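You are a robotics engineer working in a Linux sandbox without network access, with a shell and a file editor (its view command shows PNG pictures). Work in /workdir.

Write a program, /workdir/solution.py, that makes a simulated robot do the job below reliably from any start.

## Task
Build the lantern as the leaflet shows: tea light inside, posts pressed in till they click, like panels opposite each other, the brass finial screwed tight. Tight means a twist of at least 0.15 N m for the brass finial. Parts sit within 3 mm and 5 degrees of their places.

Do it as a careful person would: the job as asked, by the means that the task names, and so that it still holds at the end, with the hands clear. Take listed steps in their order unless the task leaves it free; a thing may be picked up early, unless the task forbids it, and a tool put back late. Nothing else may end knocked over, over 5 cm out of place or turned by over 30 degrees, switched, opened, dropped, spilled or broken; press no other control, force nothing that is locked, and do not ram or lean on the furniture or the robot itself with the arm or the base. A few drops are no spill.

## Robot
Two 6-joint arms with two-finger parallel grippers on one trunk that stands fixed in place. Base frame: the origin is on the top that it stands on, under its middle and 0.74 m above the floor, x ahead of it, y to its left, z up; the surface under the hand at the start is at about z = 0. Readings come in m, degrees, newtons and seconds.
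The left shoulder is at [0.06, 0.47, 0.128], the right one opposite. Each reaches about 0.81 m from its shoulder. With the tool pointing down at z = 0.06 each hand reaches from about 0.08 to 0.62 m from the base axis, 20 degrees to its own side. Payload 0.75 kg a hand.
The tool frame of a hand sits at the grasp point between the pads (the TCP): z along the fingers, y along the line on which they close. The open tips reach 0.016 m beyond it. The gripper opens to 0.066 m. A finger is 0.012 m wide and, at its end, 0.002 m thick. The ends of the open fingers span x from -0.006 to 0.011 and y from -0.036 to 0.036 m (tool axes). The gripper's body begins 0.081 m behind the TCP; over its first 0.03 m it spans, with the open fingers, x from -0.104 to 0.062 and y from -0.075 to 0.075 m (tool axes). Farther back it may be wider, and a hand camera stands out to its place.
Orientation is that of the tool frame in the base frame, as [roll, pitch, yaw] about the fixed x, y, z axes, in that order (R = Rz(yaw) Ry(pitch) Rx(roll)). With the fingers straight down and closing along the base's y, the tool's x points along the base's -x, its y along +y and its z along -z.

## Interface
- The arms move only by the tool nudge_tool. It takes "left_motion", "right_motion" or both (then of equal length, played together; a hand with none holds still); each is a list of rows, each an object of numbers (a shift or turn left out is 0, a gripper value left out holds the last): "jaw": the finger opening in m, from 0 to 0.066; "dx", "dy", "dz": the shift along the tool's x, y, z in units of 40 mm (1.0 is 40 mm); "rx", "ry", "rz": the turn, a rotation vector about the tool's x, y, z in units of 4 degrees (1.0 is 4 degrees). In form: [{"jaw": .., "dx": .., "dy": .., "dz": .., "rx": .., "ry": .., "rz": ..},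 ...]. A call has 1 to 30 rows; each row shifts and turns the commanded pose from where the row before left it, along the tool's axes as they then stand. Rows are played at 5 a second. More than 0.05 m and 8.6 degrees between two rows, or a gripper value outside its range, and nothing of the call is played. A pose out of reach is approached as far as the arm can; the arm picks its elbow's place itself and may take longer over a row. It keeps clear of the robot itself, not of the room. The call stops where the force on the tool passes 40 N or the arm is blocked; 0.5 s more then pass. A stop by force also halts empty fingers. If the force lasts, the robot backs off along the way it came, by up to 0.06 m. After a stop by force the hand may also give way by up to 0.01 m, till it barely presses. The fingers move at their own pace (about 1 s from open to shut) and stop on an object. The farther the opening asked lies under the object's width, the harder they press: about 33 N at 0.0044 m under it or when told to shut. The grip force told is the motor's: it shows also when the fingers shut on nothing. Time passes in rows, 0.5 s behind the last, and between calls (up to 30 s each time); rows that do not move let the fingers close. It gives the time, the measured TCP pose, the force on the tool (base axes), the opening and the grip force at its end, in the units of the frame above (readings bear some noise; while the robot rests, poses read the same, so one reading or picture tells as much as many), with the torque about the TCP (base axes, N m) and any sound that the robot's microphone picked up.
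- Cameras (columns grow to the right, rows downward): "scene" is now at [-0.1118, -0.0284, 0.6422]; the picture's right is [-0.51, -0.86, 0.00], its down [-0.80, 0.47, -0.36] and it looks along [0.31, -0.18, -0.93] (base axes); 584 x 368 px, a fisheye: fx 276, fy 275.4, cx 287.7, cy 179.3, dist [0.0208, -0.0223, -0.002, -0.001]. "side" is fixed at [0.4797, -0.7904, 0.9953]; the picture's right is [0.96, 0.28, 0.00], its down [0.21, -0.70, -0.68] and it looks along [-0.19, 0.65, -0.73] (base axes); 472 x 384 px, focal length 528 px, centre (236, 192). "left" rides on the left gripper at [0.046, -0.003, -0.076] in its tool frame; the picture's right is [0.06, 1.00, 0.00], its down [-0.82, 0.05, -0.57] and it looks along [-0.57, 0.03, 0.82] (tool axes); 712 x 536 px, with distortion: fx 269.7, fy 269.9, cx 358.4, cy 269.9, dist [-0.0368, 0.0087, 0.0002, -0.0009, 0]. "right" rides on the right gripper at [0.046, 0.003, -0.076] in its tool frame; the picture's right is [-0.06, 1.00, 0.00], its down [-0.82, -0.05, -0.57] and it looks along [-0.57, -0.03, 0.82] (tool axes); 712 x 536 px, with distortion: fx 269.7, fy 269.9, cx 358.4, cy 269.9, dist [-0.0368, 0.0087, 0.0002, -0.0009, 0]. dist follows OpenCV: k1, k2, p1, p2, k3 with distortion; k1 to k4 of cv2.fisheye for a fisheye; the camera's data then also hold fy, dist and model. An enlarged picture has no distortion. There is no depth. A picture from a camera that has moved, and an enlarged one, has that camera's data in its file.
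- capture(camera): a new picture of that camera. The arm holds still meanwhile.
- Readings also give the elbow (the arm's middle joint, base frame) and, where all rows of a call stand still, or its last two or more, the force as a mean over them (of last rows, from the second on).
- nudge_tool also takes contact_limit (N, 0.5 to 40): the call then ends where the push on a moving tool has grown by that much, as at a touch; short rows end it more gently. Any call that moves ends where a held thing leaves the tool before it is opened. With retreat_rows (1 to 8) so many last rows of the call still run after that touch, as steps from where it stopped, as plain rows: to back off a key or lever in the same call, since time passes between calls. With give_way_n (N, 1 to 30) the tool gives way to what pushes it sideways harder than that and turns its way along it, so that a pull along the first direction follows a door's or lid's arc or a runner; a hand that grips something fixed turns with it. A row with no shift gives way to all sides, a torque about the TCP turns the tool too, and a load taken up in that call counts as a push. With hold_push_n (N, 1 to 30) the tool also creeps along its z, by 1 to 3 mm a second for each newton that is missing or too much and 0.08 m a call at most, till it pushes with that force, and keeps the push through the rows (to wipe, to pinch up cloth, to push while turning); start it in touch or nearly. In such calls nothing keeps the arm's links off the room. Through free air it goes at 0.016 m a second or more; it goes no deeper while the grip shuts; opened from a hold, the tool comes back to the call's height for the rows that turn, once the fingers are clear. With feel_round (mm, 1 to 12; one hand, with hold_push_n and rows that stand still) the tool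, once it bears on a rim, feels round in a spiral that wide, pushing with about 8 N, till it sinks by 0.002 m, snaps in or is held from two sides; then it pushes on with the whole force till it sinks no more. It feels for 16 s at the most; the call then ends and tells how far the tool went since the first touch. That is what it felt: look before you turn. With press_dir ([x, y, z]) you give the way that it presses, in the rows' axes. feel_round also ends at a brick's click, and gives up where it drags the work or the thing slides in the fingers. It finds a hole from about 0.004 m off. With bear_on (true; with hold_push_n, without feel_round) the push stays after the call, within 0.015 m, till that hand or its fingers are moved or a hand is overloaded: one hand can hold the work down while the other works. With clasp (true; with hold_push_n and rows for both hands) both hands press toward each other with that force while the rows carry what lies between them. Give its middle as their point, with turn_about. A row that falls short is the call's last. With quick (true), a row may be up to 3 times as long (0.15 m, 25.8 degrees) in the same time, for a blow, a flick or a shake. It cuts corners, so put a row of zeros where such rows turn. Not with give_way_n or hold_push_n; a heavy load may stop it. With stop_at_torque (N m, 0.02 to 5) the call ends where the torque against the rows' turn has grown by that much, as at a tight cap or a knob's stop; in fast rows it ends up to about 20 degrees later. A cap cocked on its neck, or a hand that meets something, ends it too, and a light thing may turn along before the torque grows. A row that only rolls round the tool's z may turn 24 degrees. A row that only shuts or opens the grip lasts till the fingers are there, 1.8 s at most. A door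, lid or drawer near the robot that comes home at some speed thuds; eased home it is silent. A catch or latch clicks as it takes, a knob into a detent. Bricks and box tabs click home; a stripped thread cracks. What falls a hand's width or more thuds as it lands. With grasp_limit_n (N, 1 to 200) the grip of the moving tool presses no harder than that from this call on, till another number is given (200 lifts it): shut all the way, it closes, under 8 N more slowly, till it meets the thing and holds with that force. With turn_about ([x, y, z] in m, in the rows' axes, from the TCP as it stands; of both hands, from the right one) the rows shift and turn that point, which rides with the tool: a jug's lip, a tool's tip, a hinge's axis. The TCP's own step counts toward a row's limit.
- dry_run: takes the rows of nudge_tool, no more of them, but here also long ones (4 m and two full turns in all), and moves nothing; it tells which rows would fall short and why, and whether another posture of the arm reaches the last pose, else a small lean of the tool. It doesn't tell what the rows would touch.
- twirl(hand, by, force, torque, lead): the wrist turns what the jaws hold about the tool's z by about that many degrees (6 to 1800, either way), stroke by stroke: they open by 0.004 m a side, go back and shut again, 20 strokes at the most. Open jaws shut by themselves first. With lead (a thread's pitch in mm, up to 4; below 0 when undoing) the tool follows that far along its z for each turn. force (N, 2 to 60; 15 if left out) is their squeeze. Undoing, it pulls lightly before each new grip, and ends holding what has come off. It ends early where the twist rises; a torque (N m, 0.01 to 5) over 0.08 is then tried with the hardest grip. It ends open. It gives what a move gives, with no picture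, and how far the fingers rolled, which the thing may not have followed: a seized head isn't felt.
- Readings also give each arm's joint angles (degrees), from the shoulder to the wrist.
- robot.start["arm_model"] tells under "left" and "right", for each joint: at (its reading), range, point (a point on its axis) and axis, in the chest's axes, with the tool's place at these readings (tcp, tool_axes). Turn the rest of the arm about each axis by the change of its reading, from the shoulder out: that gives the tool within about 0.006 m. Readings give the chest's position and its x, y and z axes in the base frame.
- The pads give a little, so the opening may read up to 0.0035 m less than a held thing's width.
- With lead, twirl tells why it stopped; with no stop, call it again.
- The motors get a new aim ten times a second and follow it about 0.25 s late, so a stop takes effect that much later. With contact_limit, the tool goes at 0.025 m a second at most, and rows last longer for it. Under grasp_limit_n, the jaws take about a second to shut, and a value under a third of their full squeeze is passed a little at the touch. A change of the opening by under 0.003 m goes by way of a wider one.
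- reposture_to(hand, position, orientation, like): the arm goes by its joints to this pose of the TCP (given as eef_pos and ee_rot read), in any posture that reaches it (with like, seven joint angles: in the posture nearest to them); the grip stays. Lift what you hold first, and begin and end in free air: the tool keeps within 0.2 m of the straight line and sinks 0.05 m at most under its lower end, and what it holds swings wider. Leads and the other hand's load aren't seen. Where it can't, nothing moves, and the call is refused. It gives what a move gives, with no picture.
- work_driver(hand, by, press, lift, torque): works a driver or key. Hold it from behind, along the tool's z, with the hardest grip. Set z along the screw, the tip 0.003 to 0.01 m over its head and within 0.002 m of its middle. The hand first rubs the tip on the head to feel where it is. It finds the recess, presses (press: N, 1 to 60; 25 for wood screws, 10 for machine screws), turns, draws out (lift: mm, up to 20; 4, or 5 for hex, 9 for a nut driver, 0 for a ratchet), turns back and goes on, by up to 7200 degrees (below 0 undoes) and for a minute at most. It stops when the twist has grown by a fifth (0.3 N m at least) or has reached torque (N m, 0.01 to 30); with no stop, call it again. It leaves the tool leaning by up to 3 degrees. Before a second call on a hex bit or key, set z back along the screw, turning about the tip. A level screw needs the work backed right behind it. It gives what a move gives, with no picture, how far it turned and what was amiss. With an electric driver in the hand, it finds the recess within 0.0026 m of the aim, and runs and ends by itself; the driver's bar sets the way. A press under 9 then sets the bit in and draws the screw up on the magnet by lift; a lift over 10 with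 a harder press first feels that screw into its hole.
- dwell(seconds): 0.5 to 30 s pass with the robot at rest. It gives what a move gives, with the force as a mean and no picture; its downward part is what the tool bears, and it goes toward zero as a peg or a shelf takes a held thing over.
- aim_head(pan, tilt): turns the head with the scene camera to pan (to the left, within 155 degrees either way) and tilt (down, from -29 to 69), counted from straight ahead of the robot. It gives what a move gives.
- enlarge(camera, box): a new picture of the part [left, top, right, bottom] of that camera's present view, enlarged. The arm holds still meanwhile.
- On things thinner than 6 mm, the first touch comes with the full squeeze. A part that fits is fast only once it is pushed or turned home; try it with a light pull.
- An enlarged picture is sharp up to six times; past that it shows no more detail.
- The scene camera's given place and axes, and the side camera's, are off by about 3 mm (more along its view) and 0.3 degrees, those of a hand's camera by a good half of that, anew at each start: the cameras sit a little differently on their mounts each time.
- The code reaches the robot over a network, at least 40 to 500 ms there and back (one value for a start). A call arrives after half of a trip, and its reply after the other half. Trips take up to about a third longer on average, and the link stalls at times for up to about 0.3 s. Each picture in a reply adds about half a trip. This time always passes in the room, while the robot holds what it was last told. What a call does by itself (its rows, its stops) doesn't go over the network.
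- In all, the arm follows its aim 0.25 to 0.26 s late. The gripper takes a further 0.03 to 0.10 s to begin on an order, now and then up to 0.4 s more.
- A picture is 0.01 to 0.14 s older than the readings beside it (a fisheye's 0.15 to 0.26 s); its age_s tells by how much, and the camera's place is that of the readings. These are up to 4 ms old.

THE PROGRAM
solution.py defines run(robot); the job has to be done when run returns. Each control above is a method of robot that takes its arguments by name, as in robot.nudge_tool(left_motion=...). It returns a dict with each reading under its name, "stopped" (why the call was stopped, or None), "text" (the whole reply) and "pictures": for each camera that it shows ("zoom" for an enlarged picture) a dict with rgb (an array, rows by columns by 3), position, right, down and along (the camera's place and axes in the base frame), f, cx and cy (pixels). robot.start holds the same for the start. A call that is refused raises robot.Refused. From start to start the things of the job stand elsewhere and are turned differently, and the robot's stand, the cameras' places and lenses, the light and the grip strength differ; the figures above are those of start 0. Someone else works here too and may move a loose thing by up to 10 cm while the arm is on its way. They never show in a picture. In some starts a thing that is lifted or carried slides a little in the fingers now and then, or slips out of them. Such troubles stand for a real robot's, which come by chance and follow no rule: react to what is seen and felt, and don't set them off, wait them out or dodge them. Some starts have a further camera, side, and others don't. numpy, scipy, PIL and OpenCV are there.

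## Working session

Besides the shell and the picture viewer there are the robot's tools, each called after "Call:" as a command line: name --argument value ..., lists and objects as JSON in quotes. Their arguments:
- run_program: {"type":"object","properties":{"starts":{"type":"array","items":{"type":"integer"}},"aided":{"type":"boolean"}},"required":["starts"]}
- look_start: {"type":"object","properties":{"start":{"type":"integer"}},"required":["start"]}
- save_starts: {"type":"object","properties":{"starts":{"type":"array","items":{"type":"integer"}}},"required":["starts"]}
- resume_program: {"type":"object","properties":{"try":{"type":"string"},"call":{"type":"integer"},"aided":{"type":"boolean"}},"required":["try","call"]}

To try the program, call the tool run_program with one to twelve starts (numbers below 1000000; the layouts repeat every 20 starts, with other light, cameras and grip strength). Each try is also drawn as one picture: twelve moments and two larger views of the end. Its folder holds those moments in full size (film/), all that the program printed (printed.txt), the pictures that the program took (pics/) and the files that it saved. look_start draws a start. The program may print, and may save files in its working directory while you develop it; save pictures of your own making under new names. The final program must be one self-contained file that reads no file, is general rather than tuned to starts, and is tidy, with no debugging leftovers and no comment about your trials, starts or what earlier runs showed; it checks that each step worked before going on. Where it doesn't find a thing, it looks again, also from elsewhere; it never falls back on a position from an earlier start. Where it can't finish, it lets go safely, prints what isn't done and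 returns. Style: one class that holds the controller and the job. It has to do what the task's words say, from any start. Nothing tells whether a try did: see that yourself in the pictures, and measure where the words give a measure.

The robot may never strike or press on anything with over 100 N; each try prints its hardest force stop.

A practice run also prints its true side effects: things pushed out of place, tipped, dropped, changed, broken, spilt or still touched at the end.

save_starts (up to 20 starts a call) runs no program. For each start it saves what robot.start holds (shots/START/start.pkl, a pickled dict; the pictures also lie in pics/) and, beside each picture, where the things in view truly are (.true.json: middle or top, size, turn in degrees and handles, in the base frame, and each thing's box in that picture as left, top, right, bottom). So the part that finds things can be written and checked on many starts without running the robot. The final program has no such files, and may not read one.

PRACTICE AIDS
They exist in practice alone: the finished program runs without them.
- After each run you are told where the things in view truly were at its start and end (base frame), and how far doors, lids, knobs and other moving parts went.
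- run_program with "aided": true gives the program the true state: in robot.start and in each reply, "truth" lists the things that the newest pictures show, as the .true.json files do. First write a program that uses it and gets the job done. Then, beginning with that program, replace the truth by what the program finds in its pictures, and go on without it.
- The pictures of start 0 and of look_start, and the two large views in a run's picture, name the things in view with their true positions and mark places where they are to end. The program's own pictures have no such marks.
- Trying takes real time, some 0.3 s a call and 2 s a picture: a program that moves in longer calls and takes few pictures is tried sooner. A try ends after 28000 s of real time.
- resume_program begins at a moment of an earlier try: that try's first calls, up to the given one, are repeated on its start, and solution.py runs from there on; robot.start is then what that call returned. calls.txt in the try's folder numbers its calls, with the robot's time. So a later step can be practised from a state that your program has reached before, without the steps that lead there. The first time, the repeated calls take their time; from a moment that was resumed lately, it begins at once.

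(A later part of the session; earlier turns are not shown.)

```bash
cd /workdir; cat src/f_job.py
```

```text
    # ------------------------------------------------------------------------ taking and setting down

    def holding(self, hand):
        width = self.parts[self.arms[hand].held].shape.width
        return max(width - 0.004, 0.0006) < self.readings[hand + "_width"] < width + 0.004

    def take(self, plan):
        hand, name = plan.hand, plan.name
        part, arm, self.plan_in_hand = self.parts[name], self.arms[hand], plan
        self.note('PLAN', name, hand, mm(part.pose @ plan.grip), round(plan.strain, 1))
        self.make_room(hand)
        self.travel(hand, part.pose @ plan.grip @ pose(UP * -BACK), self.opening_for(name))
        self.confirm(name, hand)
        plan.start, tool = part.pose, part.pose @ plan.grip
        if lean_of(part.pose) < 4:
            tool = pose(carry(tool, PAD), (0, 0, yaw_of(part.pose))) @ pose(-carry(plan.grip, PAD)) @ plan.grip
        self.glide(hand, tool @ pose(UP * -0.012))
        self.approach(hand, tool, tool[:3, 2] * -0.008, slack=1.5 * MM)
        self.set_jaw(hand, 0)
        arm.held, part.hold = name, pose(carry(inverse(self.tool(hand)), tool[:3, 3]) * [1, 0, 1]) @ inverse(plan.grip)
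        self.note('gripped', gmm(tool, self.tool(hand)), self.readings[hand + "_width"])
        if not self.holding(hand):
            raise Mishap(f"the fingers missed the {name}")
        self.glide(hand, raised(self.tool(hand), part.shape.lift), 0.006)

    def confirm(self, name, hand):
        """Measures a part again from close by, and finds it anew if it is gone."""
        part, tool = self.parts[name], self.tool(hand)
        known, middle = part.pose, carry(part.pose, part.shape.corners.mean(0))
        views = [self.look(hand, middle, 420)]
        spread = doubt((1, 1, 0.3), (1, 1, 1.5)) if part.shape.lift > 0.03 else doubt((3, 3, 0.5), (1, 1, 5))
        seen = self.measure(name, part.pose, spread, views)
        if not seen.there:
            views.append(self.look("scene", middle, 110))
            seen = self.measure(name, part.pose, spread, views)
        part.pose = seen.pose
        if not seen.there:
            self.find(name)
            part.pose = min(turned(part.pose, part.shape.turns), key=lambda frame: np.linalg.norm(gap(known, frame)[3:]))
        shift = gap(known, part.pose)
        if np.linalg.norm(shift[:3]) > 0.005 or np.linalg.norm(shift[3:] * [1, 1, 0.4]) > 7 * DEG:
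            self.plan_in_hand = None
            raise Mishap(f"the {name} has moved")
        if not seen.there:
            self.make_room(hand)
            self.travel(hand, tool, self.opening_for(name))

    def move_base(self, frame):
        """Notes where the base is, with all that is fitted to it."""
        for part in self.parts.values():
            if part.seat is not None:
                part.pose = frame @ part.seat

    def measure_hold(self, hand, views):
        """Measures how the held part sits in the fingers, in which it may have slid."""
        name, tool = self.arms[hand].held, self.tool(hand)
        part = self.parts[name]
        guess = tool @ part.hold
        pivot = carry(tool, PAD) - guess[:3, 3]
        seen = self.measure(name, guess, doubt((2, 1, 2), (1.5, 3, 1.5), tool, pivot), views)
        if seen.match < 0.3:
            wider = [self.measure(name, guess, doubt((size, 1, size), (1.5, 1.6 * size, 2), tool, pivot), views) for size in (4, 8)]
            seen = max([seen] + wider, key=lambda each: each.match + 0.015 * (each is seen))
        part.pose, part.hold = seen.pose, inverse(tool) @ seen.pose

    def measure_lantern(self, views):
        """Measures where the seats are: by the base, or by the roof once that is on."""
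        name = "base" if self.parts["roof"].seat is None else "roof"
        part = self.parts[name]
        for size in (1.5, 4):
            seen = self.measure(name, part.pose, doubt((size, size, 0.3 if name == "roof" else 0.1), (0.07, 0.07, size)), views)
            if seen.there:
                self.move_base(seen.pose @ inverse(part.seat))
                return True
        return False

    def inspect(self, hand):
        """Measures the held part and its seat in the same pictures."""
        if not self.holding(hand):
            raise Mishap(f"the {self.arms[hand].held} has slipped")
        foot = (self.tool(hand) @ self.parts[self.arms[hand].held].hold)[:3, 3]
        views = [self.look(hand, foot, 440), self.look("scene", foot * [0.5, 0.5, 1] + UP * 0.02, 110)]
        self.measure_hold(hand, views)
        self.measure_lantern(views)

    def seat(self):
        """Where the part whose turn it is belongs."""
        return self.parts["base"].pose @ self.steps[0][1]

    def height(self, hand, goal):
        return (self.tool(hand) @ self.parts[self.arms[hand].held].hold - goal)[2, 3]

    def lower(self, hand, goal, start, end, pace, gain=0):
        """Takes the held part straight from one height over a pose to another, and tells how far it stays above that."""
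        grip = inverse(self.parts[self.arms[hand].held].hold)
        heights = np.linspace(start, end, int(abs(end - start) / pace) + 2)
        self.follow(hand, [self.posture_for(hand, raised(goal, height) @ grip) for height in heights], gain=gain)
        return self.height(hand, goal) - end

    def let_go(self, hand):
        name = self.arms[hand].held
        self.parts[name].pose = self.tool(hand) @ self.parts[name].hold
        self.bear_down(hand)
        self.set_jaw(hand, self.opening_for(name))
        self.draw_back(hand)

    def draw_back(self, hand):
        self.arms[hand].held = None
        tool, skin, solids = self.tool(hand), self.hand_skin(self.readings[hand + "_width"]), self.obstacles(hand)
        back = AWAY
        for farther in (0.035, 0.05):
            end = tool @ pose(UP * -farther)
            joints = self.posture_for(hand, end)
            if not reachable(joints) or self.clearance(hand, joints, end, skin, solids) < 0.001:
                break
            back = farther
        self.glide(hand, tool @ pose(UP * -back), 0.008)

    def set_down(self, plan):
        """Puts the held part on a free place, and finds how it has come to rest."""
        hand, goal, part = plan.hand, plan.goal, self.parts[plan.name]
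        self.travel(hand, raised(goal, part.shape.lift) @ inverse(part.hold))
        self.measure_hold(hand, [self.look(hand, goal[:3, 3], 440), self.look("scene", goal[:3, 3], 110)])
        self.approach(hand, raised(goal, part.shape.lift - 0.01) @ inverse(part.hold), UP * 0.006, part.hold[:3, 3])
        self.lower(hand, goal, part.shape.lift - 0.012, -0.001, 0.003)
        self.let_go(hand)
        self.plan_in_hand = None
        views = [self.look(hand, goal[:3, 3], 480), self.look("scene", goal[:3, 3], 110)]
        seen = self.measure(plan.name, goal, doubt((2, 2, 1), (1, 1, 3)), views)
        if seen.there and lean_of(goal) < 4:
            part.pose = seen.pose
        else:
            self.find(plan.name, views)

    def shift(self, name):
        """Sets out to move a part to where it is easier to go on, if there is such a place."""
        plan = self.plan_detour(name, self.parts[name].pose, self.fixtures() + self.part_solids([name]))
        if plan:
            plan.detour = True
            self.take(plan)
        return plan is not None

    # ------------------------------------------------------------------------ fitting

    def astray(self, hand, goal):
        return np.linalg.norm((self.tool(hand) @ self.parts[self.arms[hand].held].hold - goal)[:2, 3])

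    def tap_in(self, hand, turn):
        """Takes the held part down past each rim, from a little higher again and again till it finds the way."""
        part = self.parts[self.arms[hand].held]
        self.travel(hand, raised(self.seat() @ turn, part.shape.rims[0] + HOVER) @ inverse(part.hold))
        self.inspect(hand)
        for rim, probe in zip(part.shape.rims, part.shape.probes):
            for attempt in range(12):
                if attempt % 3 == 2:
                    self.lower(hand, self.seat() @ turn, rim, rim + 0.005, 0.004)
                    self.inspect(hand)
                stray = min(attempt / 2, 5) * MM * np.multiply(part.shape.stray, (np.cos(2.4 * attempt), np.sin(2.4 * attempt)))
                aim = self.seat() @ turn @ pose((*stray, 0))
                self.approach(hand, raised(aim, rim) @ inverse(part.hold), UP * 0.006, part.hold[:3, 3], 0.3, 1.0 * MM)
                aimed = gmm(self.seat() @ turn, self.tool(hand) @ part.hold)
                if self.astray(hand, aim) > 0.003:
                    continue
                short = self.lower(hand, aim, rim + 0.0005, rim - probe, 0.0018)
                self.note('TRY', part.kind, rim, aimed, gmm(self.seat() @ turn, self.tool(hand) @ part.hold), self.readings[hand + "_wrist_force"], 'IN' if short < probe / 2 else 'blocked')
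                if short < probe / 2:
                    break
            else:
                raise Mishap(f"the {part.kind} doesn't go in")
        if part.kind != "finial":
            self.slide_down(hand, aim, rim - probe)

    def slide_down(self, hand, goal, height):
        """Lowers the held part to a pose stage by stage, and makes up after each for what the arm has strayed."""
        heights = [*np.linspace(height, 0.008, int(height / 0.02) + 1), -0.001]
        for start, end in zip(heights, heights[1:]):
            short = self.lower(hand, goal, start, end, 0.004, 0.5 * (end > 0))
            self.note('down', round(end * 1000), gmm(goal, self.tool(hand) @ self.parts[self.arms[hand].held].hold), self.readings[hand + "_wrist_force"])
            if short > 0.008 or self.astray(hand, goal) > 0.004:
                raise Mishap(f"the {self.arms[hand].held} jams")

    def leanings(self, hand, tool_for, leans):
        """The diagonals toward which the held part can lean over its seat, each with its lean, the best first."""
        name = self.arms[hand].held
        skin, solids = self.hand_skin(self.readings[hand + "_width"]), self.fixtures() + self.part_solids([name])
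        options = [(self.strain(hand, tool_for(way, lean), 0.004, 0.022, skin, solids) - lean, way, lean)
                   for way in np.c_[CORNERS, np.zeros(4)] for lean in leans]
        return [option[1:] for option in sorted(options, key=lambda option: option[0]) if option[0] < np.inf]

    def tip_on(self, hand, turn):
        """Leans the held step so far that the stud, bearing on the top of its hole, brings the hole's bottom
        right over the square stem; then takes it down and levels it."""
        step = self.parts[self.arms[hand].held]
        stud, stem = np.array(step.shape.rims) / MM

        def tool_for(way, lean, offset=0, height=stud):
            foot = np.r_[way[:2] * offset, height] * MM
            return self.seat() @ pose(foot, np.cross(UP, way) * lean) @ turn @ inverse(step.hold)

        def move(way, *stations):
            self.follow(hand, [self.posture_for(hand, tool_for(way, *station)) for station in stations], gain=0)
            foot = (inverse(self.seat()) @ self.tool(hand) @ step.hold)[:3, 3] / MM
            self.note('  move', np.round(np.hstack(stations[-1]), 1), '->', np.round(way[:2] * foot[:2], 1), round(foot[2], 1), self.readings[hand + "_wrist_force"])
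            return way[:2] * foot[:2], foot[2]

        for way, lean in self.leanings(hand, tool_for, (6.5, 5))[:4]:
            self.travel(hand, tool_for(way, lean, 0, stud + 10))
            self.inspect(hand)
            for stray in np.array([(-0.3, -0.3), (0.7, -0.9), (-0.9, 0.7), (-1.2, -1.2)]):
                self.approach(hand, tool_for(way, lean, stray, stud + 0.5), UP * 0.006, step.hold[:3, 3], 0.3, 1.0 * MM)
                offset, height = move(way, *[(lean, stray, stud - depth) for depth in (0, 1.5, 3, 4.5)])
                if height < stud - 2.5:
                    break
            else:
                move(way, (lean, 0, stud + 4), (lean, 0, stud + 10))
                continue
            for push in (1.6, 2.6, 0.8, 3.4):
                move(way, *[(lean, push * share, stem + rise) for share, rise in ((0.3, 5), (0.7, 3.5), (1, 2.5), (1, 2))])
                offset, height = move(way, *[(lean, push, stem - depth) for depth in (0, 1.5, 3, 4.5, 5)])
                if height < stem - 2.3:
                    offset = np.clip(offset - 0.4, -1.5, 1.5)
                    move(way, *[(lean * share, offset, stem - 6 + 2 * share) for share in (0.7, 0.4, 0.15, 0)])
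                    move(way, *[(0, offset, height) for height in np.linspace(stem - 7, -1, int(stem / 3))])
                    return
            move(way, *[(lean, 0, height) for height in np.linspace(stem + 2, stud + 10, 7)])
        raise Mishap(f"the {step.kind} doesn't go on")

    def slip_in(self, hand, turn):
        """Leans the held part so that one corner of its foot dips into the socket, draws that corner into the
        socket's own and stands the part up.  A post is then pressed till it clicks."""
        part = self.parts[self.arms[hand].held]
        (rim,), (foot, socket, span) = part.shape.rims, part.shape.foot

        def tool_for(way, lean, inset=3, height=-3):
            corner = np.r_[way[:2] * (socket - inset), height] * MM + UP * rim
            return self.seat() @ pose(corner, np.cross(UP, way) * lean) @ pose(way * -foot * MM) @ turn @ inverse(part.hold)

        def move(way, *stations):
            self.follow(hand, [self.posture_for(hand, tool_for(way, *station)) for station in stations], gain=0)
            corner = (carry(inverse(self.seat()) @ self.tool(hand) @ part.hold @ inverse(turn), way * foot * MM) - UP * rim) / MM
            self.note('  move', np.round(np.hstack(stations[-1]), 1), '->', np.round(socket - way[:2] * corner[:2], 1), round(corner[2], 1), self.readings[hand + "_wrist_force"])
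            return socket - way[:2] * corner[:2], corner[2]

        def dive(way, lean, sink):
            """Where the corner is once it has gone down the socket's corner; None if it hasn't."""
            dip, aim = span * np.tan(lean * DEG), np.full(2, -1.5)
            self.approach(hand, tool_for(way, lean, 3, 1), UP * 0.006, part.hold[:3, 3], 0.2, 1.5 * MM)
            inset, height = move(way, *[(lean, 3, height) for height in np.linspace(0, -dip - 2, 4)])
            for _ in range(4):
                if -dip - 2.2 < height < -0.3 * dip:
                    inset, height = move(way, *[(lean, 3 + (aim - 3) * share, -dip - sink) for share in (0.3, 0.7, 1, 1)])
                if -dip - 2.2 < height < -0.3 * dip:
                    inset, height = move(way, *[(lean, aim, -dip - depth) for depth in (2, 3.5, 5, 6)])
                aim = aim - np.clip(inset + 1.2, 0.5, 2.5)
            if height <= -dip - 2.2:
                return np.clip(inset, -1, 1.5)
            move(way, (lean, 2, 0), (lean, 3, 4), (lean, 3, 9))
            return None

        for way, lean in self.leanings(hand, tool_for, part.shape.leans)[:3]:
            self.travel(hand, tool_for(way, lean, 3, 9))
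< truncated lines 263-298 >
...f's plate, on both sides of a spot, and bears on it."""
        roof, skin, solids = self.parts["roof"], self.hand_skin(opening), self.fixtures() + self.part_solids()
        options = [(self.strain(hand, roof.pose @ grip, 0.01, 0.03, skin, solids) + tilt / 10 + 0.5 * self.parked(hand), hand, grip)
                   for hand in HANDS for tilt in (0, 6, 12) for yaw in range(0, 360, 90)
                   for grip in [grasp(yaw, tilt, np.r_[spot, 18.1 + 0.1 * tilt] * MM)]]
        strain, hand, grip = min(options, key=lambda option: option[0])
        self.note('ROOF', spot, hand, mm(roof.pose @ grip), round(strain, 1), self.clicks)
        if strain == np.inf:
            return
        self.make_room(hand)
        self.empty_jaw(hand, opening)
        self.travel(hand, raised(roof.pose @ grip, 0.025))
        self.measure_lantern([self.look(hand, roof.pose[:3, 3], 560)])
        arm, tool = self.arms[hand], raised(roof.pose @ grip, 0.002)
        self.approach(hand, tool, UP * 0.006, slack=2 * MM)
        lever = np.linalg.norm((tool[:3, 3] - carry(self.stand, arm.shoulder))[:2])
        self.follow(hand, [arm.planned + np.eye(6)[1] * sink / lever for sink in (0.002, 0.004, 0.0055, 0.007)], gain=0)
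        self.note(' touch', self.clicks)
        self.lean_on(hand, most)
        self.follow(hand, [arm.planned - np.eye(6)[1] * rise / lever for rise in (0.001, 0.002, 0.004, 0.008, 0.014)], gain=0)
        self.note(' lifted', self.clicks)

    def press_corner(self, corner, depth):
        """Presses briefly on the roof over a post with the shut fingers, aiming so far below its plate.

        The shoulder alone makes the stroke, so that the fingers don't push sideways.
        """
        roof, skin, solids = self.parts["roof"], self.hand_skin(0), self.fixtures() + self.part_solids()
        options = [(self.strain(hand, roof.pose @ grip, 0.01, 0.02, skin, solids) + tilt / 10 + 0.5 * self.parked(hand), hand, grip)
                   for hand in HANDS for tilt in (0, 10, 25) for yaw in range(0, 360, 90)
                   for grip in [grasp(yaw, tilt, np.r_[np.multiply(corner, 45), 18.1 + 0.1 * tilt] * MM)]]
        strain, hand, grip = min(options, key=lambda option: option[0])
        self.note('PRESS', corner, hand, mm(roof.pose @ grip), round(strain, 1), self.clicks)
        if strain == np.inf:
            return
        self.make_room(hand)
        self.empty_jaw(hand, 0)
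        self.travel(hand, raised(roof.pose @ grip, 0.014))
        self.measure_lantern([self.look(hand, roof.pose[:3, 3], 560)])
        arm, tool = self.arms[hand], raised(roof.pose @ grip, 0.0036)
        self.approach(hand, tool, UP * 0.006, slack=2 * MM)
        lever = np.linalg.norm((tool[:3, 3] - carry(self.stand, arm.shoulder))[:2])
        sinks = [*np.linspace(0.002, 0.005 + depth, int(depth / 0.0025) + 3), 0.005 + depth, 0.002, -0.006, -0.012]
        self.follow(hand, [arm.planned + np.eye(6)[1] * sink / lever for sink in sinks], gain=0)
        self.note(' tapped', depth, self.clicks)

    def click_posts(self):
        """Presses on each corner of the roof, till every post that the later steps loosened has clicked home again."""
        for _ in range(3):
            if self.clicks < len(CORNERS):
                self.press_roof((0, 0), WIDEST, 24)
        for depth in (0.007, 0.007):
            for corner in CORNERS:
                if self.clicks < len(CORNERS):
                    self.press_corner(corner, depth)

    def empty_jaw(self, hand, opening):
        """Sets the fingers' opening, well clear of the lantern."""
        if abs(self.readings[hand + "_width"] - opening) > 0.003:
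            self.park(hand)
            self.set_jaw(hand, opening)

    def regrip(self, hand, axis, height):
        """Lets go of the finial, winds the wrist back, and takes it again with the wrist's axis on the stud's."""
        arm = self.arms[hand]
        for attempt in range(4):
            self.bear_down(hand)
            self.set_jaw(hand, 0.05)
            arm.held = None
            tool = moved(self.tool(hand), np.r_[0, 0, 0, np.cross(self.tool(hand)[:3, 2], axis)])
            tool[2, 3] = self.seat()[2, 3] + 0.030
            self.glide(hand, tool, 0.004)
            if self.stroke_left(hand) < 2 * STROKE - 10:
                self.roll(hand, -STROKE - arm.planned[5] / DEG, 23)
            tool = self.tool_at(hand, arm.planned)
            self.measure_lantern([self.look(hand, self.seat()[:3, 3], 560)])
            tool[:3, 3] = carry(self.seat(), UP * (height + attempt * 0.7 * MM))
            self.approach(hand, tool, UP * 0.005, np.zeros(3), slack=1.0 * MM)
            self.bear_down(hand)
            self.note('ready', gmm(tool, self.tool(hand)))
            if self.tool(hand)[2, 3] > self.seat()[2, 3] + 0.019:
                self.set_jaw(hand, 0)
                arm.held = "finial"
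                self.note('grip', gmm(tool, self.tool(hand)), self.readings[hand + "_width"])
                if self.holding(hand) and self.readings[hand + "_width"] < 0.025:
                    return
        raise Mishap("the finial is not where it was")

    def screw_on(self, plan, angle, **options):
        """Turns the finial on, and gives the twist that the wrist reads then; None if something stopped it."""
        arm = self.arms[plan.hand]
        start = arm.planned[5]
        stopped = self.roll(plan.hand, angle, 8, **options)
        plan.turned += max((arm.planned[5] - start) / DEG, 2)
        self.note('turn', int(plan.turned), gmm(self.seat(), self.tool(plan.hand))[:3], self.readings[plan.hand + "_width"], self.readings[plan.hand + "_wrist_force"], self.readings[plan.hand + "_wrist_torque"], self.tr() if angle != 10 else '')
        return None if stopped else self.readings[plan.hand + "_wrist_torque"][2]

    def run_down(self, plan):
        """Turns fast while the finial can't have met its seat yet, and tells whether that took the whole stroke."""
        while plan.turned < FREE_RUN and self.stroke_left(plan.hand) > 3:
            self.bear_down(plan.hand, (4,))
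            twist = self.screw_on(plan, min(self.stroke_left(plan.hand), 100), stop_at_torque=0.2)
            if twist is None:
                return False
            self.idle_twists.append(twist)
        return self.stroke_left(plan.hand) <= 3

    def tighten(self, plan):
        """Turns on by small steps till the twist is well over what is asked, but not far once the fingers may slip."""
        hand, idle, twists, loaded = plan.hand, np.median(self.idle_twists or [TIGHT]), [0], 0
        while self.twist < 1.5 * TIGHT and loaded < 5 and self.stroke_left(hand) > 0 and self.holding(hand):
            if len(twists) % 8 == 1 and not loaded:
                self.bear_down(hand, (4,))
            twist = self.screw_on(plan, 10 if twists[-1] < 0.03 and self.twist < 0.1 else 4)
            twists.append(0 if twist is None else twist - idle)
            self.twist = max(self.twist, np.mean(twists[-2:]))
            loaded += loaded > 0 or np.mean(twists[-2:]) > 0.1
        self.setbacks["slips"] += loaded == 5
        self.note('TIGHTEN', round(idle, 3), np.round(twists, 2), round(self.twist, 3), self.tr())

    def stroke_left(self, hand):
        return STROKE - self.arms[hand].planned[5] / DEG

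    def screw(self, plan):
        """Screws the finial down stroke by stroke and tightens it."""
        tool = plan.goal @ plan.grip
        if plan.turned is not None:
            self.make_room(plan.hand)
            self.travel(plan.hand, raised(tool, 0.015), 0.05)
        plan.turned, self.twist = plan.turned or 0, 0
        while self.twist < 1.25 * TIGHT and self.setbacks["slips"] < 3 and plan.turned < 2 * FREE_RUN:
            self.regrip(plan.hand, tool[:3, 2], np.interp(plan.turned, (0, FREE_RUN), (0.025, 0.022)))
            if not self.run_down(plan):
                self.tighten(plan)
        plan.screwed = True
        self.note('SCREWED', self.clicks)
        self.lean_on(plan.hand)

    # ------------------------------------------------------------------------ the job

    def fetch(self):
        """Takes a part for the next step; if none can be had as things lie, moves it or a neighbour instead."""
        self.keep_track()
        names = [name for name, part in self.parts.items() if part.kind == self.steps[0][0] and part.seat is None]
        plan = None
        for name in names:
            plan = self.plan_fitting(name, self.parts[name].pose, plan.strain if plan else np.inf) or plan
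        if plan:
            plan.turn = inverse(self.seat()) @ plan.goal
            self.take(plan)
            return
        others = [name for name in LOOSE if self.parts[name].seat is None and name not in names]
        others.sort(key=lambda name: min(np.linalg.norm(self.parts[name].pose[:2, 3] - frame[:2, 3])
                                         for frame in (self.parts[names[0]].pose, self.seat())))
        self.setbacks["shifts"] += 1
        if self.setbacks["shifts"] > 8 or not any(self.shift(name) for name in names + others[:2]):
            raise Unfinished(f"the {self.steps[0][0]} can't be gripped")

    def spot_over_seat(self, name, hand):
        """Looks for a part in the next seat or caught above it, if need be from elsewhere too; None if it isn't there."""
        part = self.parts[name]
        part.pose, middle = self.seat(), carry(self.seat(), part.shape.corners.mean(0))
        views = [self.look(hand, middle, 520), self.look("scene", middle, 110)]
        for again in (False, True):
            views += self.peer(middle) if again else []
            self.measure_lantern(views)
            fits = [self.measure(name, raised(self.seat(), height), doubt((1.5, 1.5, 2), (1.5, 1.5, 3)), views)
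                    for height in (0, 0.005, part.shape.rims[-1])]
            seen = max(fits, key=lambda each: each.there + each.match + 0.08 * (each is fits[0]))
            self.note('SEATED', name, gmm(self.seat(), seen.pose), seen.there)
            if seen.there and (again or in_place(seen.pose, self.seat())):
                return seen.pose
        return None

    def settle(self, plan):
        """Looks what became of a part that has left the fingers; if it sits in its seat, that step is done."""
        name, (kind, seat) = plan.name, self.steps[0]
        part, base = self.parts[name], self.parts["base"]
        last, frame = part.pose, None if plan.detour else self.spot_over_seat(name, plan.hand)
        part.pose = last if frame is None else frame
        done = frame is not None and in_place(frame, self.seat()) and (kind != "finial" or plan.screwed)
        if done or frame is None or plan.turned is None:
            self.plan_in_hand = None
        if frame is None:
            self.find(name)
        elif done:
            self.steps.pop(0)
            part.seat, part.pose = seat, base.pose @ seat
            if kind == "post":
                base.shape = joined(base.shape, self.parts.pop(name).shape, seat)
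            self.check(str(len(self.steps)))
        return done

    def fit_next(self):
        if not self.steps:
            return
        if self.plan_in_hand is None:
            self.fetch()
        plan, kind = self.plan_in_hand, self.steps[0][0]
        if plan.detour:
            self.set_down(plan)
            return
        if plan.turned is None:
            way = self.slip_in if kind in ("tea light", "post") else self.tip_on if "step" in kind else self.tap_in
            way(plan.hand, plan.turn)
        if kind == "finial":
            self.screw(plan)
        if self.arms[plan.hand].held:
            self.let_go(plan.hand)
        if not self.settle(plan):
            raise Mishap(f"the {kind} doesn't sit in its place")

    def recover(self):
        """After a mishap: lifts the part that is still held, or looks for the one that has left the fingers."""
        plan = self.plan_in_hand
        if plan is None:
            return
        hand, part = plan.hand, self.parts[plan.name]
        self.setbacks[plan.option] += 1
        if self.arms[hand].held is None and plan.turned is None:
            self.plan_in_hand = None
        elif self.arms[hand].held and self.holding(hand) and plan.turned is None:
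            over = np.linalg.norm((self.tool(hand) @ part.hold - self.seat())[:2, 3]) < 0.02
            self.glide(hand, raised(self.tool(hand), max(0.005, over * (part.shape.rims[0] + HOVER - self.height(hand, self.seat())))), 0.005)
            if self.setbacks[plan.option] >= 2:
                plan.goal, plan.detour = plan.start, True
        else:
            if self.arms[hand].held:
                self.let_go(hand)
            self.settle(plan)

    def clear_the_way(self, name):
        """Moves a part that would be hard to get at beside the built lantern, while that is still easy."""
        frame = self.parts[name].pose
        if self.plan_in_hand is None and np.hypot(*frame[:2, 3]) < 0.2 and name != self.steps[0][0]:
            if not self.plan_fitting(name, frame, 2.8):
                self.shift(name)
        if self.plan_in_hand:
            self.set_down(self.plan_in_hand)

    def persist(self, action, *arguments):
        """Does something, and again after each mishap."""
        troubled = False
        while True:
            try:
                if troubled:
                    self.recover()
                return action(*arguments)
            except Mishap as mishap:
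                self.note('MISHAP', mishap)
                troubled = True
                self.setbacks["mishaps"] += 1
                if self.setbacks["mishaps"] > 16:
                    raise Unfinished(str(mishap)) from mishap

    def build(self):
        try:
            self.persist(self.survey)
            for name in LOOSE:
                self.persist(self.clear_the_way, name)
            while self.steps:
                self.persist(self.fit_next)
            self.persist(self.click_posts)
            if self.clicks < len(CORNERS):
                print("Not done: a post is not clicked home.")
            if self.twist < TIGHT:
                print("Not done: the finial is not tight.")
        except (Unfinished, Mishap, self.robot.Refused) as trouble:
            print(f"Stopped: {trouble}. Not done: {', '.join(kind for kind, _ in self.steps) or 'pressing the posts home'}.")
        self.finish()

    def finish(self):
        """Puts back what is still held and takes both hands clear."""
        plan = self.plan_in_hand
        for hand in HANDS:
            try:
                if self.arms[hand].held and self.holding(hand) and plan.turned is None:
                    plan.goal = plan.start
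                    self.set_down(plan)
                elif self.arms[hand].held:
                    self.let_go(hand)
                self.park(hand)
            except (Unfinished, Mishap, self.robot.Refused) as trouble:
                print(f"The {hand} hand is not parked: {trouble}.")
```

```bash
cd /workdir; sed -n 258,302p src/f_job.py; echo -------; sed -n '/^POST_HOLES/,$p' src/a_geom.py; echo ------; sed -n 1,/def.read_pose/p src/c_arm.py
```

```text
            move(way, (lean, 2, 0), (lean, 3, 4), (lean, 3, 9))
            return None

        for way, lean in self.leanings(hand, tool_for, part.shape.leans)[:3]:
            self.travel(hand, tool_for(way, lean, 3, 9))
            for sink in (0.5, 1.5):
                self.inspect(hand)
                inset = dive(way, lean, sink)
                if inset is not None:
                    clicks = self.clicks
                    move(way, *[(lean * share, inset - 0.6 * share, -8 + 3 * share) for share in (0.8, 0.6, 0.4, 0.2, 0.05, 0)])
                    move(way, (0, inset, -9.5), (0, inset, -10.5))
                    if part.kind == "post":
                        self.press_post(hand, clicks)
                    return
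        raise Mishap(f"the {part.kind} doesn't go into its socket")

    def press_post(self, hand, clicks):
        for force in (4, 7, 10, 14, 18, 24):
            if self.clicks > clicks or self.height(hand, self.seat()) < -0.005:
                break
            self.bear_down(hand, (force - 1.5, force), 1, self.parts[self.arms[hand].held].hold[:3, 3])
            self.note('pressed', force, round(self.height(hand, self.seat()) / MM, 1), self.readings[hand + "_wrist_force"])

    def lean_on(self, hand, most=24):
        """Bears on the lantern harder step by step till all posts have clicked, and eases off in the same way.

        Each step starts from where the arm has got to, so that no sideways push builds up.
        """
        forces = []
        for force in np.linspace(0, most, 7)[1:]:
            if self.clicks < len(CORNERS) or force < 0.6 * most:
                self.bear_down(hand, (force - most / 12, force), 1)
                forces.append(force)
                self.note(' load', force, self.clicks)
        for force in [*forces[-2::-1], 0]:
            self.bear_down(hand, (force + most / 12, force))
            self.note(' ease', force, self.clicks)

    def press_roof(self, spot, opening, most):
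        """Sets the fingertips on the roof's plate, on both sides of a spot, and bears on it."""
        roof, skin, solids = self.parts["roof"], self.hand_skin(opening), self.fixtures() + self.part_solids()
        options = [(self.strain(hand, roof.pose @ grip, 0.01, 0.03, skin, solids) + tilt / 10 + 0.5 * self.parked(hand), hand, grip)
                   for hand in HANDS for tilt in (0, 6, 12) for yaw in range(0, 360, 90)
                   for grip in [grasp(yaw, tilt, np.r_[spot, 18.1 + 0.1 * tilt] * MM)]]
-------
POST_HOLES = [pose((x * MM, y * MM, MAT)) for x in (5, -50) for y in (225, 170)]
PANEL_SLOTS = [pose((x * MM, -0.205, MAT), (0, 0, 90)) for x in (-57, -5, 47, 99)]
LOOSE = ("roof", "tea light", "copper step", "black step", "finial")
VANTAGES = ((-90, 0, 0, 0.15, 0.22), (-20, -15, 0.08, 0.17, 0.21), (-110, 25, 0.03, 0.12, 0.19),
            (-60, -15, 0.1, 0.08, 0.19), (-45, 0, 0.06, 0.1, 0.2), (-75, -15, 0.12, 0.12, 0.18))
LOOKOUTS = np.array([(0.16, -0.22, 0), (0.02, -0.28, 0), (0, 0.28, 0), (0.14, 0.2, 0), (0.14, 0, 0), (0, 0.11, 0), (0, -0.11, 0),
                     (-0.14, 0.22, 0), (-0.14, -0.22, 0), (-0.12, 0, 0)])


def level_grid(half_x, half_y, cell, height):
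    return np.stack(np.meshgrid(np.arange(-half_x, half_x, cell), np.arange(-half_y, half_y, cell), [height],
                                indexing="ij"), -1)[:, :, 0]


def floor_at(points, floors=(BOARD,)):
    """The height of the table, or of the highest of some level solids on it, under points."""
    flat, heights = np.reshape(points, (-1, 3)) * [1, 1, 0], [0]
    for solid in floors:
        top = solid.corners[:, 2].max()
        heights = np.maximum(heights, top * (distances(flat + UP * (top - 0.003), [solid])[:, 0] < 0))
    return heights.reshape(np.shape(points)[:-1])


def resting(form, spot, yaw, lean, spin=0, floors=(BOARD,)):
    """The pose of a shape that leans toward a bearing, with its body over a spot and its lowest point on the floor."""
    frame = pose(turn=(0, 0, yaw)) @ pose(turn=(0, lean, 0)) @ pose(turn=(0, 0, spin))
    frame[:2, 3] = (spot - carry(frame, form.middle))[:2]
    points = carry(frame, form.points)
    frame[2, 3] = (floor_at(points, floors) - points[:, 2]).max()
    return frame
------


# ---------------------------------------------------------------------------- the controller

JOINT_AXES = np.eye(3)[[2, 1, 1, 2, 1, 2]]
JOINT_RANGE = np.array([[-170, -88, 9, -110, 10, -168], [170, 78, 160, 110, 122, 168]]) * DEG
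FRICTION = np.array([0.34, 0.39, 0.33, 0.12, 0.12, 0.26]) * DEG
STIFFNESS = np.array([70, 200, 220, 25, 75, 12])
LEVERS = np.array([0.55, 0.55, 0.4, 0.25, 0.25, 0.2])
ELBOW = (-0.06, 0, 0.295)
WIDEST = 0.066
BACK = 0.045
AWAY = 0.02
HOVER = 0.01
STROKE = 150
FREE_RUN = 2050
TIGHT = 0.15


def grasp(yaw, tilt, at=(0, 0, 0)):
    """The tool's pose with its pads at a point and its fingers leaning from straight down toward a bearing."""
    result = pose(turn=(0, 0, yaw)) @ pose(turn=(0, 180 - tilt, 0))
    result[:3, 3] = at - result[:3, :3] @ PAD
    return result


def reachable(joints):
    return ((joints > JOINT_RANGE[0]) & (joints < JOINT_RANGE[1])).all()


def in_place(frame, seat):
    miss = gap(seat, frame)
    return np.linalg.norm(miss[:3]) < 0.004 and np.linalg.norm(miss[3:5]) < 5 * DEG


def new_part(kind, home=None):
    """A part of the kit: its place in a holder if it has one, its pose if known, its pose in the tool's frame while
    it is held, and in the base's once it is fitted."""
    return SimpleNamespace(kind=kind, shape=SHAPES[kind], home=home, pose=home, hold=None, seat=None)


class Unfinished(Exception):
    """The job can't go on."""


class Mishap(Exception):
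    """A step went wrong, and is worth another try."""


class Lantern:
    def __init__(self, robot):
        self.robot = robot
        self.readings = dict(robot.start)
        self.plain = dict(robot.start["pictures"])
        self.stand = np.eye(4)
        self.scene = None
        self.mat_colours = {}
        self.parts = {}
        self.steps = list(STEPS)
        self.clicks = 0
        self.idle_twists = []
        self.twist = 0
        self.plan_in_hand = None
        self.setbacks = Counter()
        self.arms = {hand: self.describe_arm(hand) for hand in HANDS}

    def ask(self, control, **arguments):
        reply = getattr(self.robot, control)(**arguments)
        self.readings.update(reply)
        heard = str(reply.get("heard", ""))
        self.clicks = int(np.clip(self.clicks + heard.count("snap") - heard.count("pop"), 0, len(CORNERS)))
        return reply

    # ------------------------------------------------------------------------ the arms' model

    def describe_arm(self, hand):
        model = self.robot.start["arm_model"][hand]
        points = np.array([model["point"][joint] for joint in (1, 3, 5)] + [model["tcp"]])
        upper, fore, tool = np.linalg.norm(np.diff(points, axis=0), axis=1)
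        errors = np.tile([0.8 * MM] * 3 + [0.1 * DEG] * 3, (8, 1))
        errors[0], errors[7] = [5 * MM] * 3 + [0.6 * DEG] * 3, [1.7 * MM] * 3 + [0.2 * DEG] * 3
        errors[6] *= 0.1
        errors[1:7, 3:] += JOINT_AXES * DEG
        read = self.read_pose(hand)
        return SimpleNamespace(shoulder=points[0] + self.readings["chest position"], lengths=(upper, fore, tool),
                               mount=inverse(read) @ lens_pose(self.plain[hand]), aim=read, planned=None,
                               sag=np.zeros(6), way=np.zeros(6),
                               error_sizes=errors.ravel(), errors=np.zeros((8, 6)), sightings=[], held=None)

    def read_pose(self, hand):
```

```bash
cd /workdir; cat src/d_look.py src/e_plan.py
```

```text
    # ------------------------------------------------------------------------ looking

    def look(self, camera, target, span):
        """An enlarged picture, so many pixels of the plain one wide, around a place."""
        plain = self.plain[camera]
        height, width = plain["rgb"].shape[:2]
        lens = self.scene if camera == "scene" else self.tool(camera) @ self.arms[camera].mount
        half = np.array([span, span if camera == "scene" else span * height / width]) / 2
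        middle = np.clip(raw_pixels(plain, carry(inverse(lens), [target]))[0], half, np.array([width, height]) - half)
        box = [int(round(edge)) for edge in np.r_[middle - half, middle + half]]
        picture = self.ask("enlarge", camera=camera, box=box)["pictures"]["zoom"]
        view = SimpleNamespace(rgb=picture["rgb"], f=picture["f"], centre=np.array([picture["cx"], picture["cy"]]) - 0.5,
                               lens=lens, located=False)
        if camera != "scene":
            read = lens_pose(picture)
            view.lens = self.warp(camera, self.lens_frames(camera, read)) @ read
            sure = len(self.arms[camera].sightings) >= 3
            found = locate(view, 0 if sure else 3)
            if found and (not sure or (abs(gap(view.lens, found.lens)) < [4 * MM] * 3 + [DEG] * 3).all()):
                self.calibrate(camera, read, found.lens, found.covariance)
                self.mat_colours.setdefault(camera, found.colour)
                view.lens, view.located = found.lens, True
        view.tones = edge_image(view)
        view.colours = colour_masks(view, self.mat_colours.get(camera, self.mat_colours.get("scene", 0)))
        view.robot = [solid for hand in HANDS for solid in self.arm_solids(hand, hand != camera)]
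        return view

    def screen(self, name, views):
        """Notes in each picture what may hide a part."""
        others = self.fixtures() + self.part_solids([name])
        for view in views:
            view.screens = others + view.robot
        return views

    def measure(self, name, guess, spread, views):
        """Fits a part to pictures, and judges by its edges and its colour whether it is really there."""
        form = self.parts[name].shape
        seen = fit(form, guess, spread, self.screen(name, views))
        loose = form.colour and self.parts[name].seat is None
        seen.share = share_of(form.colour, carry(seen.pose, form.body), views) if loose else 1
        telling = form.colour in ("copper", "brass") and seen.share > 0.75
        seen.there = seen.match > (0.17 if telling else 0.24 if seen.share > 0.4 else 0.37) and seen.points > 30
        return seen

    def find_board(self):
        """Finds the green mat in the scene camera's view, and with its grid the camera's true pose."""
        for pan, tilt in ((0, 62), (12, 56), (-12, 66)):
            self.ask("aim_head", pan=pan, tilt=tilt)
            self.plain["scene"] = self.ask("capture", camera="scene")["pictures"]["scene"]
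            self.scene = read = lens_pose(self.plain["scene"])
            view = self.look("scene", on_plane(read, UP)[0], 280)
            logs = np.log(cv2.GaussianBlur(view.rgb.astype(np.float32), (0, 0), 2) + 8)
            green = (logs[..., 1] - logs[..., 0]) * (logs[..., 1] > np.log(60)) - (logs[..., 1] <= np.log(60))
            green = np.clip(green, *np.percentile(green, (35, 92))).astype(np.float32)
            cells = level_grid(0.5, 0.6, 0.004, MAT)
            pattern = bare_mat(cells[90:185, 65:235], UP * 99).astype(np.float32)
            trials = []
            for yaw in range(-15, 16, 3):
                frame = pose((0.3, 0, 0), (0, 0, yaw))
                flat = sample(green, pixels(view, carry(frame, cells)))
                _, score, _, (column, row) = cv2.minMaxLoc(cv2.matchTemplate(flat, pattern, cv2.TM_CCOEFF))
                trials.append((score, yaw, frame @ pose(((row - 90) * 0.004, (column - 65) * 0.004, 0))))
            view.lens = inverse(max(trials)[2]) @ read
            found = locate(view, 2)
            if found:
                self.scene, self.mat_colours["scene"] = found.lens, found.colour
                origin = on_plane(read, unit(inverse(self.scene)[:3, 3]), 0.0)[0]
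                self.stand = inverse(pose(origin, (0, 0, yaw_of(read @ inverse(self.scene)))))
                if self.measure("base", pose(UP * MAT), doubt((2, 2, 0.1), (0.05, 0.05, 1)), [self.overview()]).there:
                    return
        raise Unfinished("the board is not in sight")

    def overview(self):
        return self.look("scene", np.array([-0.02, 0, 0]), 280)

    def scene_views(self):
        return [self.look("scene", np.array([-0.02, y, 0]), 180) for y in (0.17, -0.17)]

    def peer(self, spot):
        """A picture of a spot from above, by the hand that gets there most easily."""
        solids, skin = self.fixtures() + self.part_solids(), self.hand_skin(WIDEST)
        options = [(self.strain(hand, tool, 0.01, 0.01, skin, solids, 3) + height * 12 + tilt / 50, hand, tool)
                   for hand in HANDS if self.arms[hand].held is None
                   for height in (0.17, 0.25) for tilt in (-15, 0) for yaw in range(-120, 121, 30)
                   for tool in [grasp(yaw, tilt, spot * [1, 1, 0] + carry(pose(turn=(0, 0, yaw)), (0.02, 0, height)))]]
        strain, hand, tool = min(options, key=lambda option: option[0])
        if strain == np.inf:
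            return []
        self.make_room(hand)
        self.travel(hand, tool, WIDEST)
        return [self.look(hand, spot, 480)]

    def floors(self, name):
        """The level solids on which a part may have come to rest and be seen."""
        flat = [other for other in ("base", "roof") if self.parts[name].shape.colour != "black"
                and other in self.parts and self.parts[other].pose is not None]
        return [BOARD, HOLDER, RACK] + [solid for other in flat
                                        for solid in placed(SHAPES[other].solids[:2], self.parts[other].pose)]

    def search(self, name, views):
        """The best fit of a part in its holder or where the pictures show its colour, or None."""
        form, home, floors, fits = self.parts[name].shape, self.parts[name].home, self.floors(name), []
        if home is not None:
            seen = self.measure(name, home, doubt((1.5, 1.5, 0.3), (2, 2, 2)), views)
            if seen.there or form.colour is None:
                return seen
        for places in likely_places(form, self.screen(name, views), floors):
            close = sorted(views, key=lambda view: -shown(view, places[0][0] + form.body).sum() * view.f
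                           / np.linalg.norm(view.lens[:3, 3] - places[0][0]))[:3]
            for spot, yaw, lean in places:
                guesses = [resting(form, spot, yaw, lean, 0, floors)]
                rim = carry(guesses[0], form.solids[0].corners)
                heights = floor_at(rim, floors)
                if not lean and np.ptp(heights) > 0:
                    down = np.round(unit((rim - rim.mean(0)).T @ (heights.mean() - heights) * [1, 1, 0]))
                    bearing = np.arctan2(down[1], down[0]) / DEG
                    slope = np.ptp(heights) / np.ptp(rim @ down) / DEG
                    guesses += [resting(form, spot, bearing, slope * share, yaw - bearing, floors) for share in (1, 1.6)]
                tilt = 3 if lean or len(guesses) > 1 else 0.3
                fits += [self.measure(name, guess, doubt((3.5, 3.5, tilt / 2), (tilt, tilt, 8), about=guess[:3, :3] @ form.middle),
                                      close) for guess in guesses]
            best = max(fits, key=lambda seen: seen.there + seen.match * (1 + seen.share))
            if best.there:
                return self.measure(name, best.pose, doubt((1, 1, 0.5), (1, 1, 2)), views)
        return max(fits, key=lambda seen: seen.match * seen.share, default=None)

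    def find(self, name, views=()):
        """Finds a part in these pictures, else in new ones of the scene camera, else from above all over the table."""
        part, views = self.parts[name], list(views)
        last, part.pose = np.zeros(3) if part.pose is None else part.pose[:3, 3], None
        spots = sorted(LOOKOUTS, key=lambda spot: np.linalg.norm(spot - last) * last.any())
        peered = []
        for attempt in range(len(spots) + 4):
            seen = self.search(name, views) if views else None
            spot = carry(seen.pose, part.shape.middle) if seen else None
            fresh = seen and seen.share > 0.3 and all(np.linalg.norm(spot - old) > 0.03 for old in peered)
            if seen and seen.there and not (fresh and (seen.points < 200 or lean_of(seen.pose) > LYING)):
                part.pose = seen.pose
                return
            if fresh:
                peered.append(spot)
                views += self.peer(spot)
            elif attempt == 0:
                self.make_room()
                views += self.scene_views()
            elif spots:
                views += self.peer(spots.pop(0))
        raise Unfinished(f"the {name} is nowhere to be seen")

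    def within_reach(self, hand, tool):
        """The pose, drawn toward the shoulder till the elbow is well bent."""
        inward = unit((carry(self.stand, self.arms[hand].shoulder) - tool[:3, 3]) * [1, 1, 0])
        while self.posture_for(hand, tool)[2] < 30 * DEG:
            tool = pose(inward * 0.005) @ tool
        return tool

    def survey(self):
        """Finds the board, learns the arms' errors over its grid, and finds every part."""
        for hand in HANDS:
            self.follow(hand, list(np.linspace(self.posture(hand), self.joints(hand, self.parking(hand)), 12)[1:]), WIDEST)
        self.parts["base"] = new_part("base", pose(UP * MAT))
        self.parts["base"].seat = np.eye(4)
        self.find_board()
        self.parts.update({f"post {index + 1}": new_part("post", hole) for index, hole in enumerate(POST_HOLES)})
        self.parts.update({f"panel {index + 1}": new_part("tree panel", slot) for index, slot in enumerate(PANEL_SLOTS)})
        views = self.scene_views()
        for hand, side in zip(HANDS, (1, -1)):
            for yaw, tilt, x, y, z in VANTAGES:
                if len(self.arms[hand].sightings) < 3:
                    self.travel(hand, self.within_reach(hand, grasp(yaw * side, tilt, np.array([x, y * side, z]))))
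                    view = self.look(hand, on_plane(self.tool(hand) @ self.arms[hand].mount, np.array([0, -0.25, 1]))[0], 480)
                    views += [view] * view.located
            self.park(hand)
            if len(self.arms[hand].sightings) < 3:
                raise Unfinished(f"the {hand} hand's camera doesn't make out the mat")
        for name, part in self.parts.items():
            seen = self.measure(name, part.pose, doubt((1, 1, 0.2), (0.5, 0.5, 1)), views)
            part.pose = seen.pose if seen.there else None
        for name in LOOSE:
            self.parts[name] = new_part(name)
        for name, part in self.parts.items():
            if part.pose is None:
                self.find(name, views)
        self.sort_panels(views)

    def sort_panels(self, views):
        """Tells the copper panels from the gold ones."""
        def redness(name):
            face = carry(self.parts[name].pose, np.r_[PANEL.body, PANEL.points * [0.92, 0, 0.92] + UP * 0.004])
            return share_of("copper", face, self.screen(name, views)) - share_of("brass", face, views)
        names = sorted([name for name, part in self.parts.items() if part.shape is PANEL], key=redness)
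        for name in names[:2]:
            self.parts[name].kind = "sunburst panel"

    def keep_track(self):
        """Looks whether the loose parts are still where they were, and finds those that aren't."""
        view = self.overview()
        for name in LOOSE:
            part = self.parts[name]
            if part.seat is None:
                seen = self.measure(name, part.pose, doubt((1, 1, 0.3), (0.3, 0.3, 1)), [view])
                if not seen.there and (seen.share < 0.25 or (name == "roof" and seen.points > 100)):
                    self.find(name)

    # ------------------------------------------------------------------------ planning grips

    def opening_for(self, name):
        return min(self.parts[name].shape.width + 0.016, WIDEST)

    def grips(self, name, frame):
        """The tool's poses in the frame of a part that has this pose, in groups of like ones, the best group first."""
        form = self.parts[name].shape
        if lean_of(frame) > LYING:
            height = form.grips[0][1] * MM
            waist = carry(frame, UP * np.clip(height, 0.010, 0.05))
            waist[2] = max(waist[2], floor_at(waist) + 0.0125)
            bearing = np.arctan2(frame[1, 2], frame[0, 2]) / DEG
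            return [[inverse(frame) @ grasp(bearing + flip, tilt, waist)]
                    for flip, tilt in ((180, 52), (0, -42), (180, 40), (0, 0), (180, 0), (0, 25), (180, 25), (0, -25), (180, -25),
                                       (180, -12), (0, 35), (180, -35))]
        groups = []
        for tilt, height in form.grips:
            tips = 0.007 * np.cos(tilt * DEG) + max(0.007 * np.sin(tilt * DEG), -0.005 * np.sin(tilt * DEG))
            groups.append([grasp(yaw, tilt, UP * (height * MM + tips)) for yaw in np.arange(form.turns) * 360 / form.turns])
        return groups

    def strain(self, hand, tool, back, lift, skin, solids, limit=np.inf):
        """How awkward it is to have the tool here, to draw it back and to raise it; endless if over the limit."""
        joints = self.joints(hand, inverse(self.stand) @ tool)
        if not reachable(joints):
            return np.inf
        poses = [tool] + [tool @ pose(UP * -share * back) for share in (0.2, 0.55, 1)]
        poses += [raised(tool, height) for height in np.linspace(0, lift, int(lift / 0.03) + 2)[1:]]
        error = inverse(self.warp(hand, self.links(hand, joints)[:7]))
        postures = np.array([self.joints(hand, error @ each) for each in poses])
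        _, _, elbow, roll, pitch, twist = postures.T / DEG
        effort = ((max(0, 45 - elbow.min()) / 25) ** 2 + (abs(roll).max() / 70) ** 2
                  + (max(0, 35 - pitch.min()) / 15) ** 2 + (abs(twist).max() / 170) ** 4)
        if effort > limit or not reachable(postures):
            return np.inf
        room = []
        for joints, each in zip(postures, poses):
            room.append(self.clearance(hand, joints, each, skin, solids))
            if room[-1] < 0:
                return np.inf
        effort += 2 * max(0, 1 - min(room[1:]) / 0.008)
        return effort if effort < limit else np.inf

    def easiest(self, hand, name, tools, back, lift, solids, limit=np.inf):
        """The least strain of these poses of the tool at a part, and which of them has it."""
        skin, best = self.hand_skin(self.opening_for(name)), None
        for index, tool in enumerate(tools):
            strain = self.strain(hand, tool, back, lift, skin, solids, best[0] if best else limit)
            best = best if strain == np.inf else (strain, index)
        return best

    def plan(self, name, start, goals, rise, solids, groups=None, limit=np.inf):
        """The hand and grip that suit both taking a part at one pose and setting it down at one of some others."""
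        best, form = None, self.parts[name].shape
        for rank, grips in enumerate(groups or self.grips(name, start)):
            if distances(carry(grips[0], PALM_SKIN), form.solids).min() < 0.005:
                continue
            for hand in HANDS:
                option = (name, hand, rank)
                extra = 0.15 * rank + self.setbacks[option]
                spare = (best.strain if best else limit) - extra
                take = self.easiest(hand, name, [start @ grip for grip in grips], BACK, form.lift, solids, spare)
                put = take and self.easiest(hand, name, [goal @ grips[take[1]] for goal in goals], AWAY, rise, solids,
                                            spare - take[0])
                if put:
                    best = SimpleNamespace(name=name, hand=hand, grip=grips[take[1]], start=start, goal=goals[put[1]],
                                           strain=take[0] + put[0] + extra, option=option, detour=False, turned=None, screwed=False)
        return best

    def site(self, name):
        """The solids that will stand about when a part's turn comes, and the pose of its seat."""
        kinds = [kind for kind, _ in self.steps]
        turn, base = kinds.index(self.parts[name].kind), self.parts["base"].pose
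        gone = [other for other, part in self.parts.items() if part.kind in kinds[:turn] and part.seat is None]
        built = [solid for kind, seat in self.steps[:turn] for solid in placed(SHAPES[kind].solids, base @ seat)]
        return self.fixtures() + self.part_solids([name, *gone]) + built, base @ self.steps[turn][1]

    def plan_fitting(self, name, start, limit=np.inf):
        """A plan that ends with the part in its seat."""
        part, (solids, seat) = self.parts[name], self.site(name)
        rise = part.shape.rims[0] + HOVER
        if lean_of(start) > LYING and part.kind != "post":
            return None
        if part.kind != "finial":
            return self.plan(name, start, turned(seat, part.shape.turns), rise, solids, limit=limit)
        # The wrist screws it on, so it is held along its axis; that leans a little if the arm is too short otherwise.
        for lean, most in ((0, 3), (1.5, 3), (3, 4), (4.5, limit)):
            axes = [unit(np.cross(seat[:3, 3] - carry(self.stand, arm.shoulder), UP)) for arm in self.arms.values()]
            goals = [goal for axis in axes for goal in turned(moved(seat, np.r_[0, 0, 0, axis * lean * DEG]), 6)]
            plan = self.plan(name, start, goals, rise, solids, self.grips(name, start)[:1], most)
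            if plan:
                return plan
        return None

    def free_spots(self, name, solids):
        """Level places with room around them that both arms reach, the best first."""
        spots = np.array([(x, y, 0) for x in np.arange(-0.2, 0.17, 0.02) for y in np.arange(-0.26, 0.27, 0.02)])
        spots[:, 2] = floor_at(spots)
        size = np.linalg.norm(self.parts[name].shape.corners - self.parts[name].shape.middle, axis=1).max()
        low, high = [distances(spots + UP * height, solids[2:]).min(1) for height in (0.008, 0.1)]
        reach = np.max([np.linalg.norm(spots - carry(self.stand, arm.shoulder), axis=1) for arm in self.arms.values()], 0)
        level = abs(distances(spots, [BOARD_SIDES])[:, 0]) > size + 0.004
        merit = np.minimum(low - size, 0.04) + np.minimum(high, 0.1) - 0.4 * np.maximum(reach, 0.55)
        merit[~level | (low < size + 0.012)] = -np.inf
        chosen = []
        while len(chosen) < 6 and merit.max() > -np.inf:
            chosen.append(spots[merit.argmax()])
            merit[np.linalg.norm(spots - chosen[-1], axis=1) < 0.06] = -np.inf
        return chosen

    def plan_detour(self, name, start, solids, again=True):
        """A plan that sets the part down somewhere from where it is easier to go on: upright, if it lies."""
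        part, lean = self.parts[name], lean_of(start)
        leans = [0] if lean < LYING else [lean] if part.kind == "post" else [max(0, lean - 94), *[lean] * again]
        spots = self.free_spots(name, solids + self.site(name)[0][2:])
        for lean, spot in [(lean, spot) for lean in leans for spot in spots]:
            goals = [resting(part.shape, spot, yaw, lean) for yaw in range(0, 360, 30)]
            for _ in range(1 if lean < LYING else 6):
                plan = self.plan(name, start, goals, HOVER, solids)
                if not plan:
                    break
                after = plan.goal if lean > LYING else resting(part.shape, spot, yaw_of(plan.goal), 0)
                if self.plan_fitting(name, after, 4) or (lean > LYING and again and self.plan_detour(name, after, solids, False)):
                    return plan
                goals = [goal for goal in goals if abs(gap(goal, plan.goal)).max() > 0.6]
        return None
```

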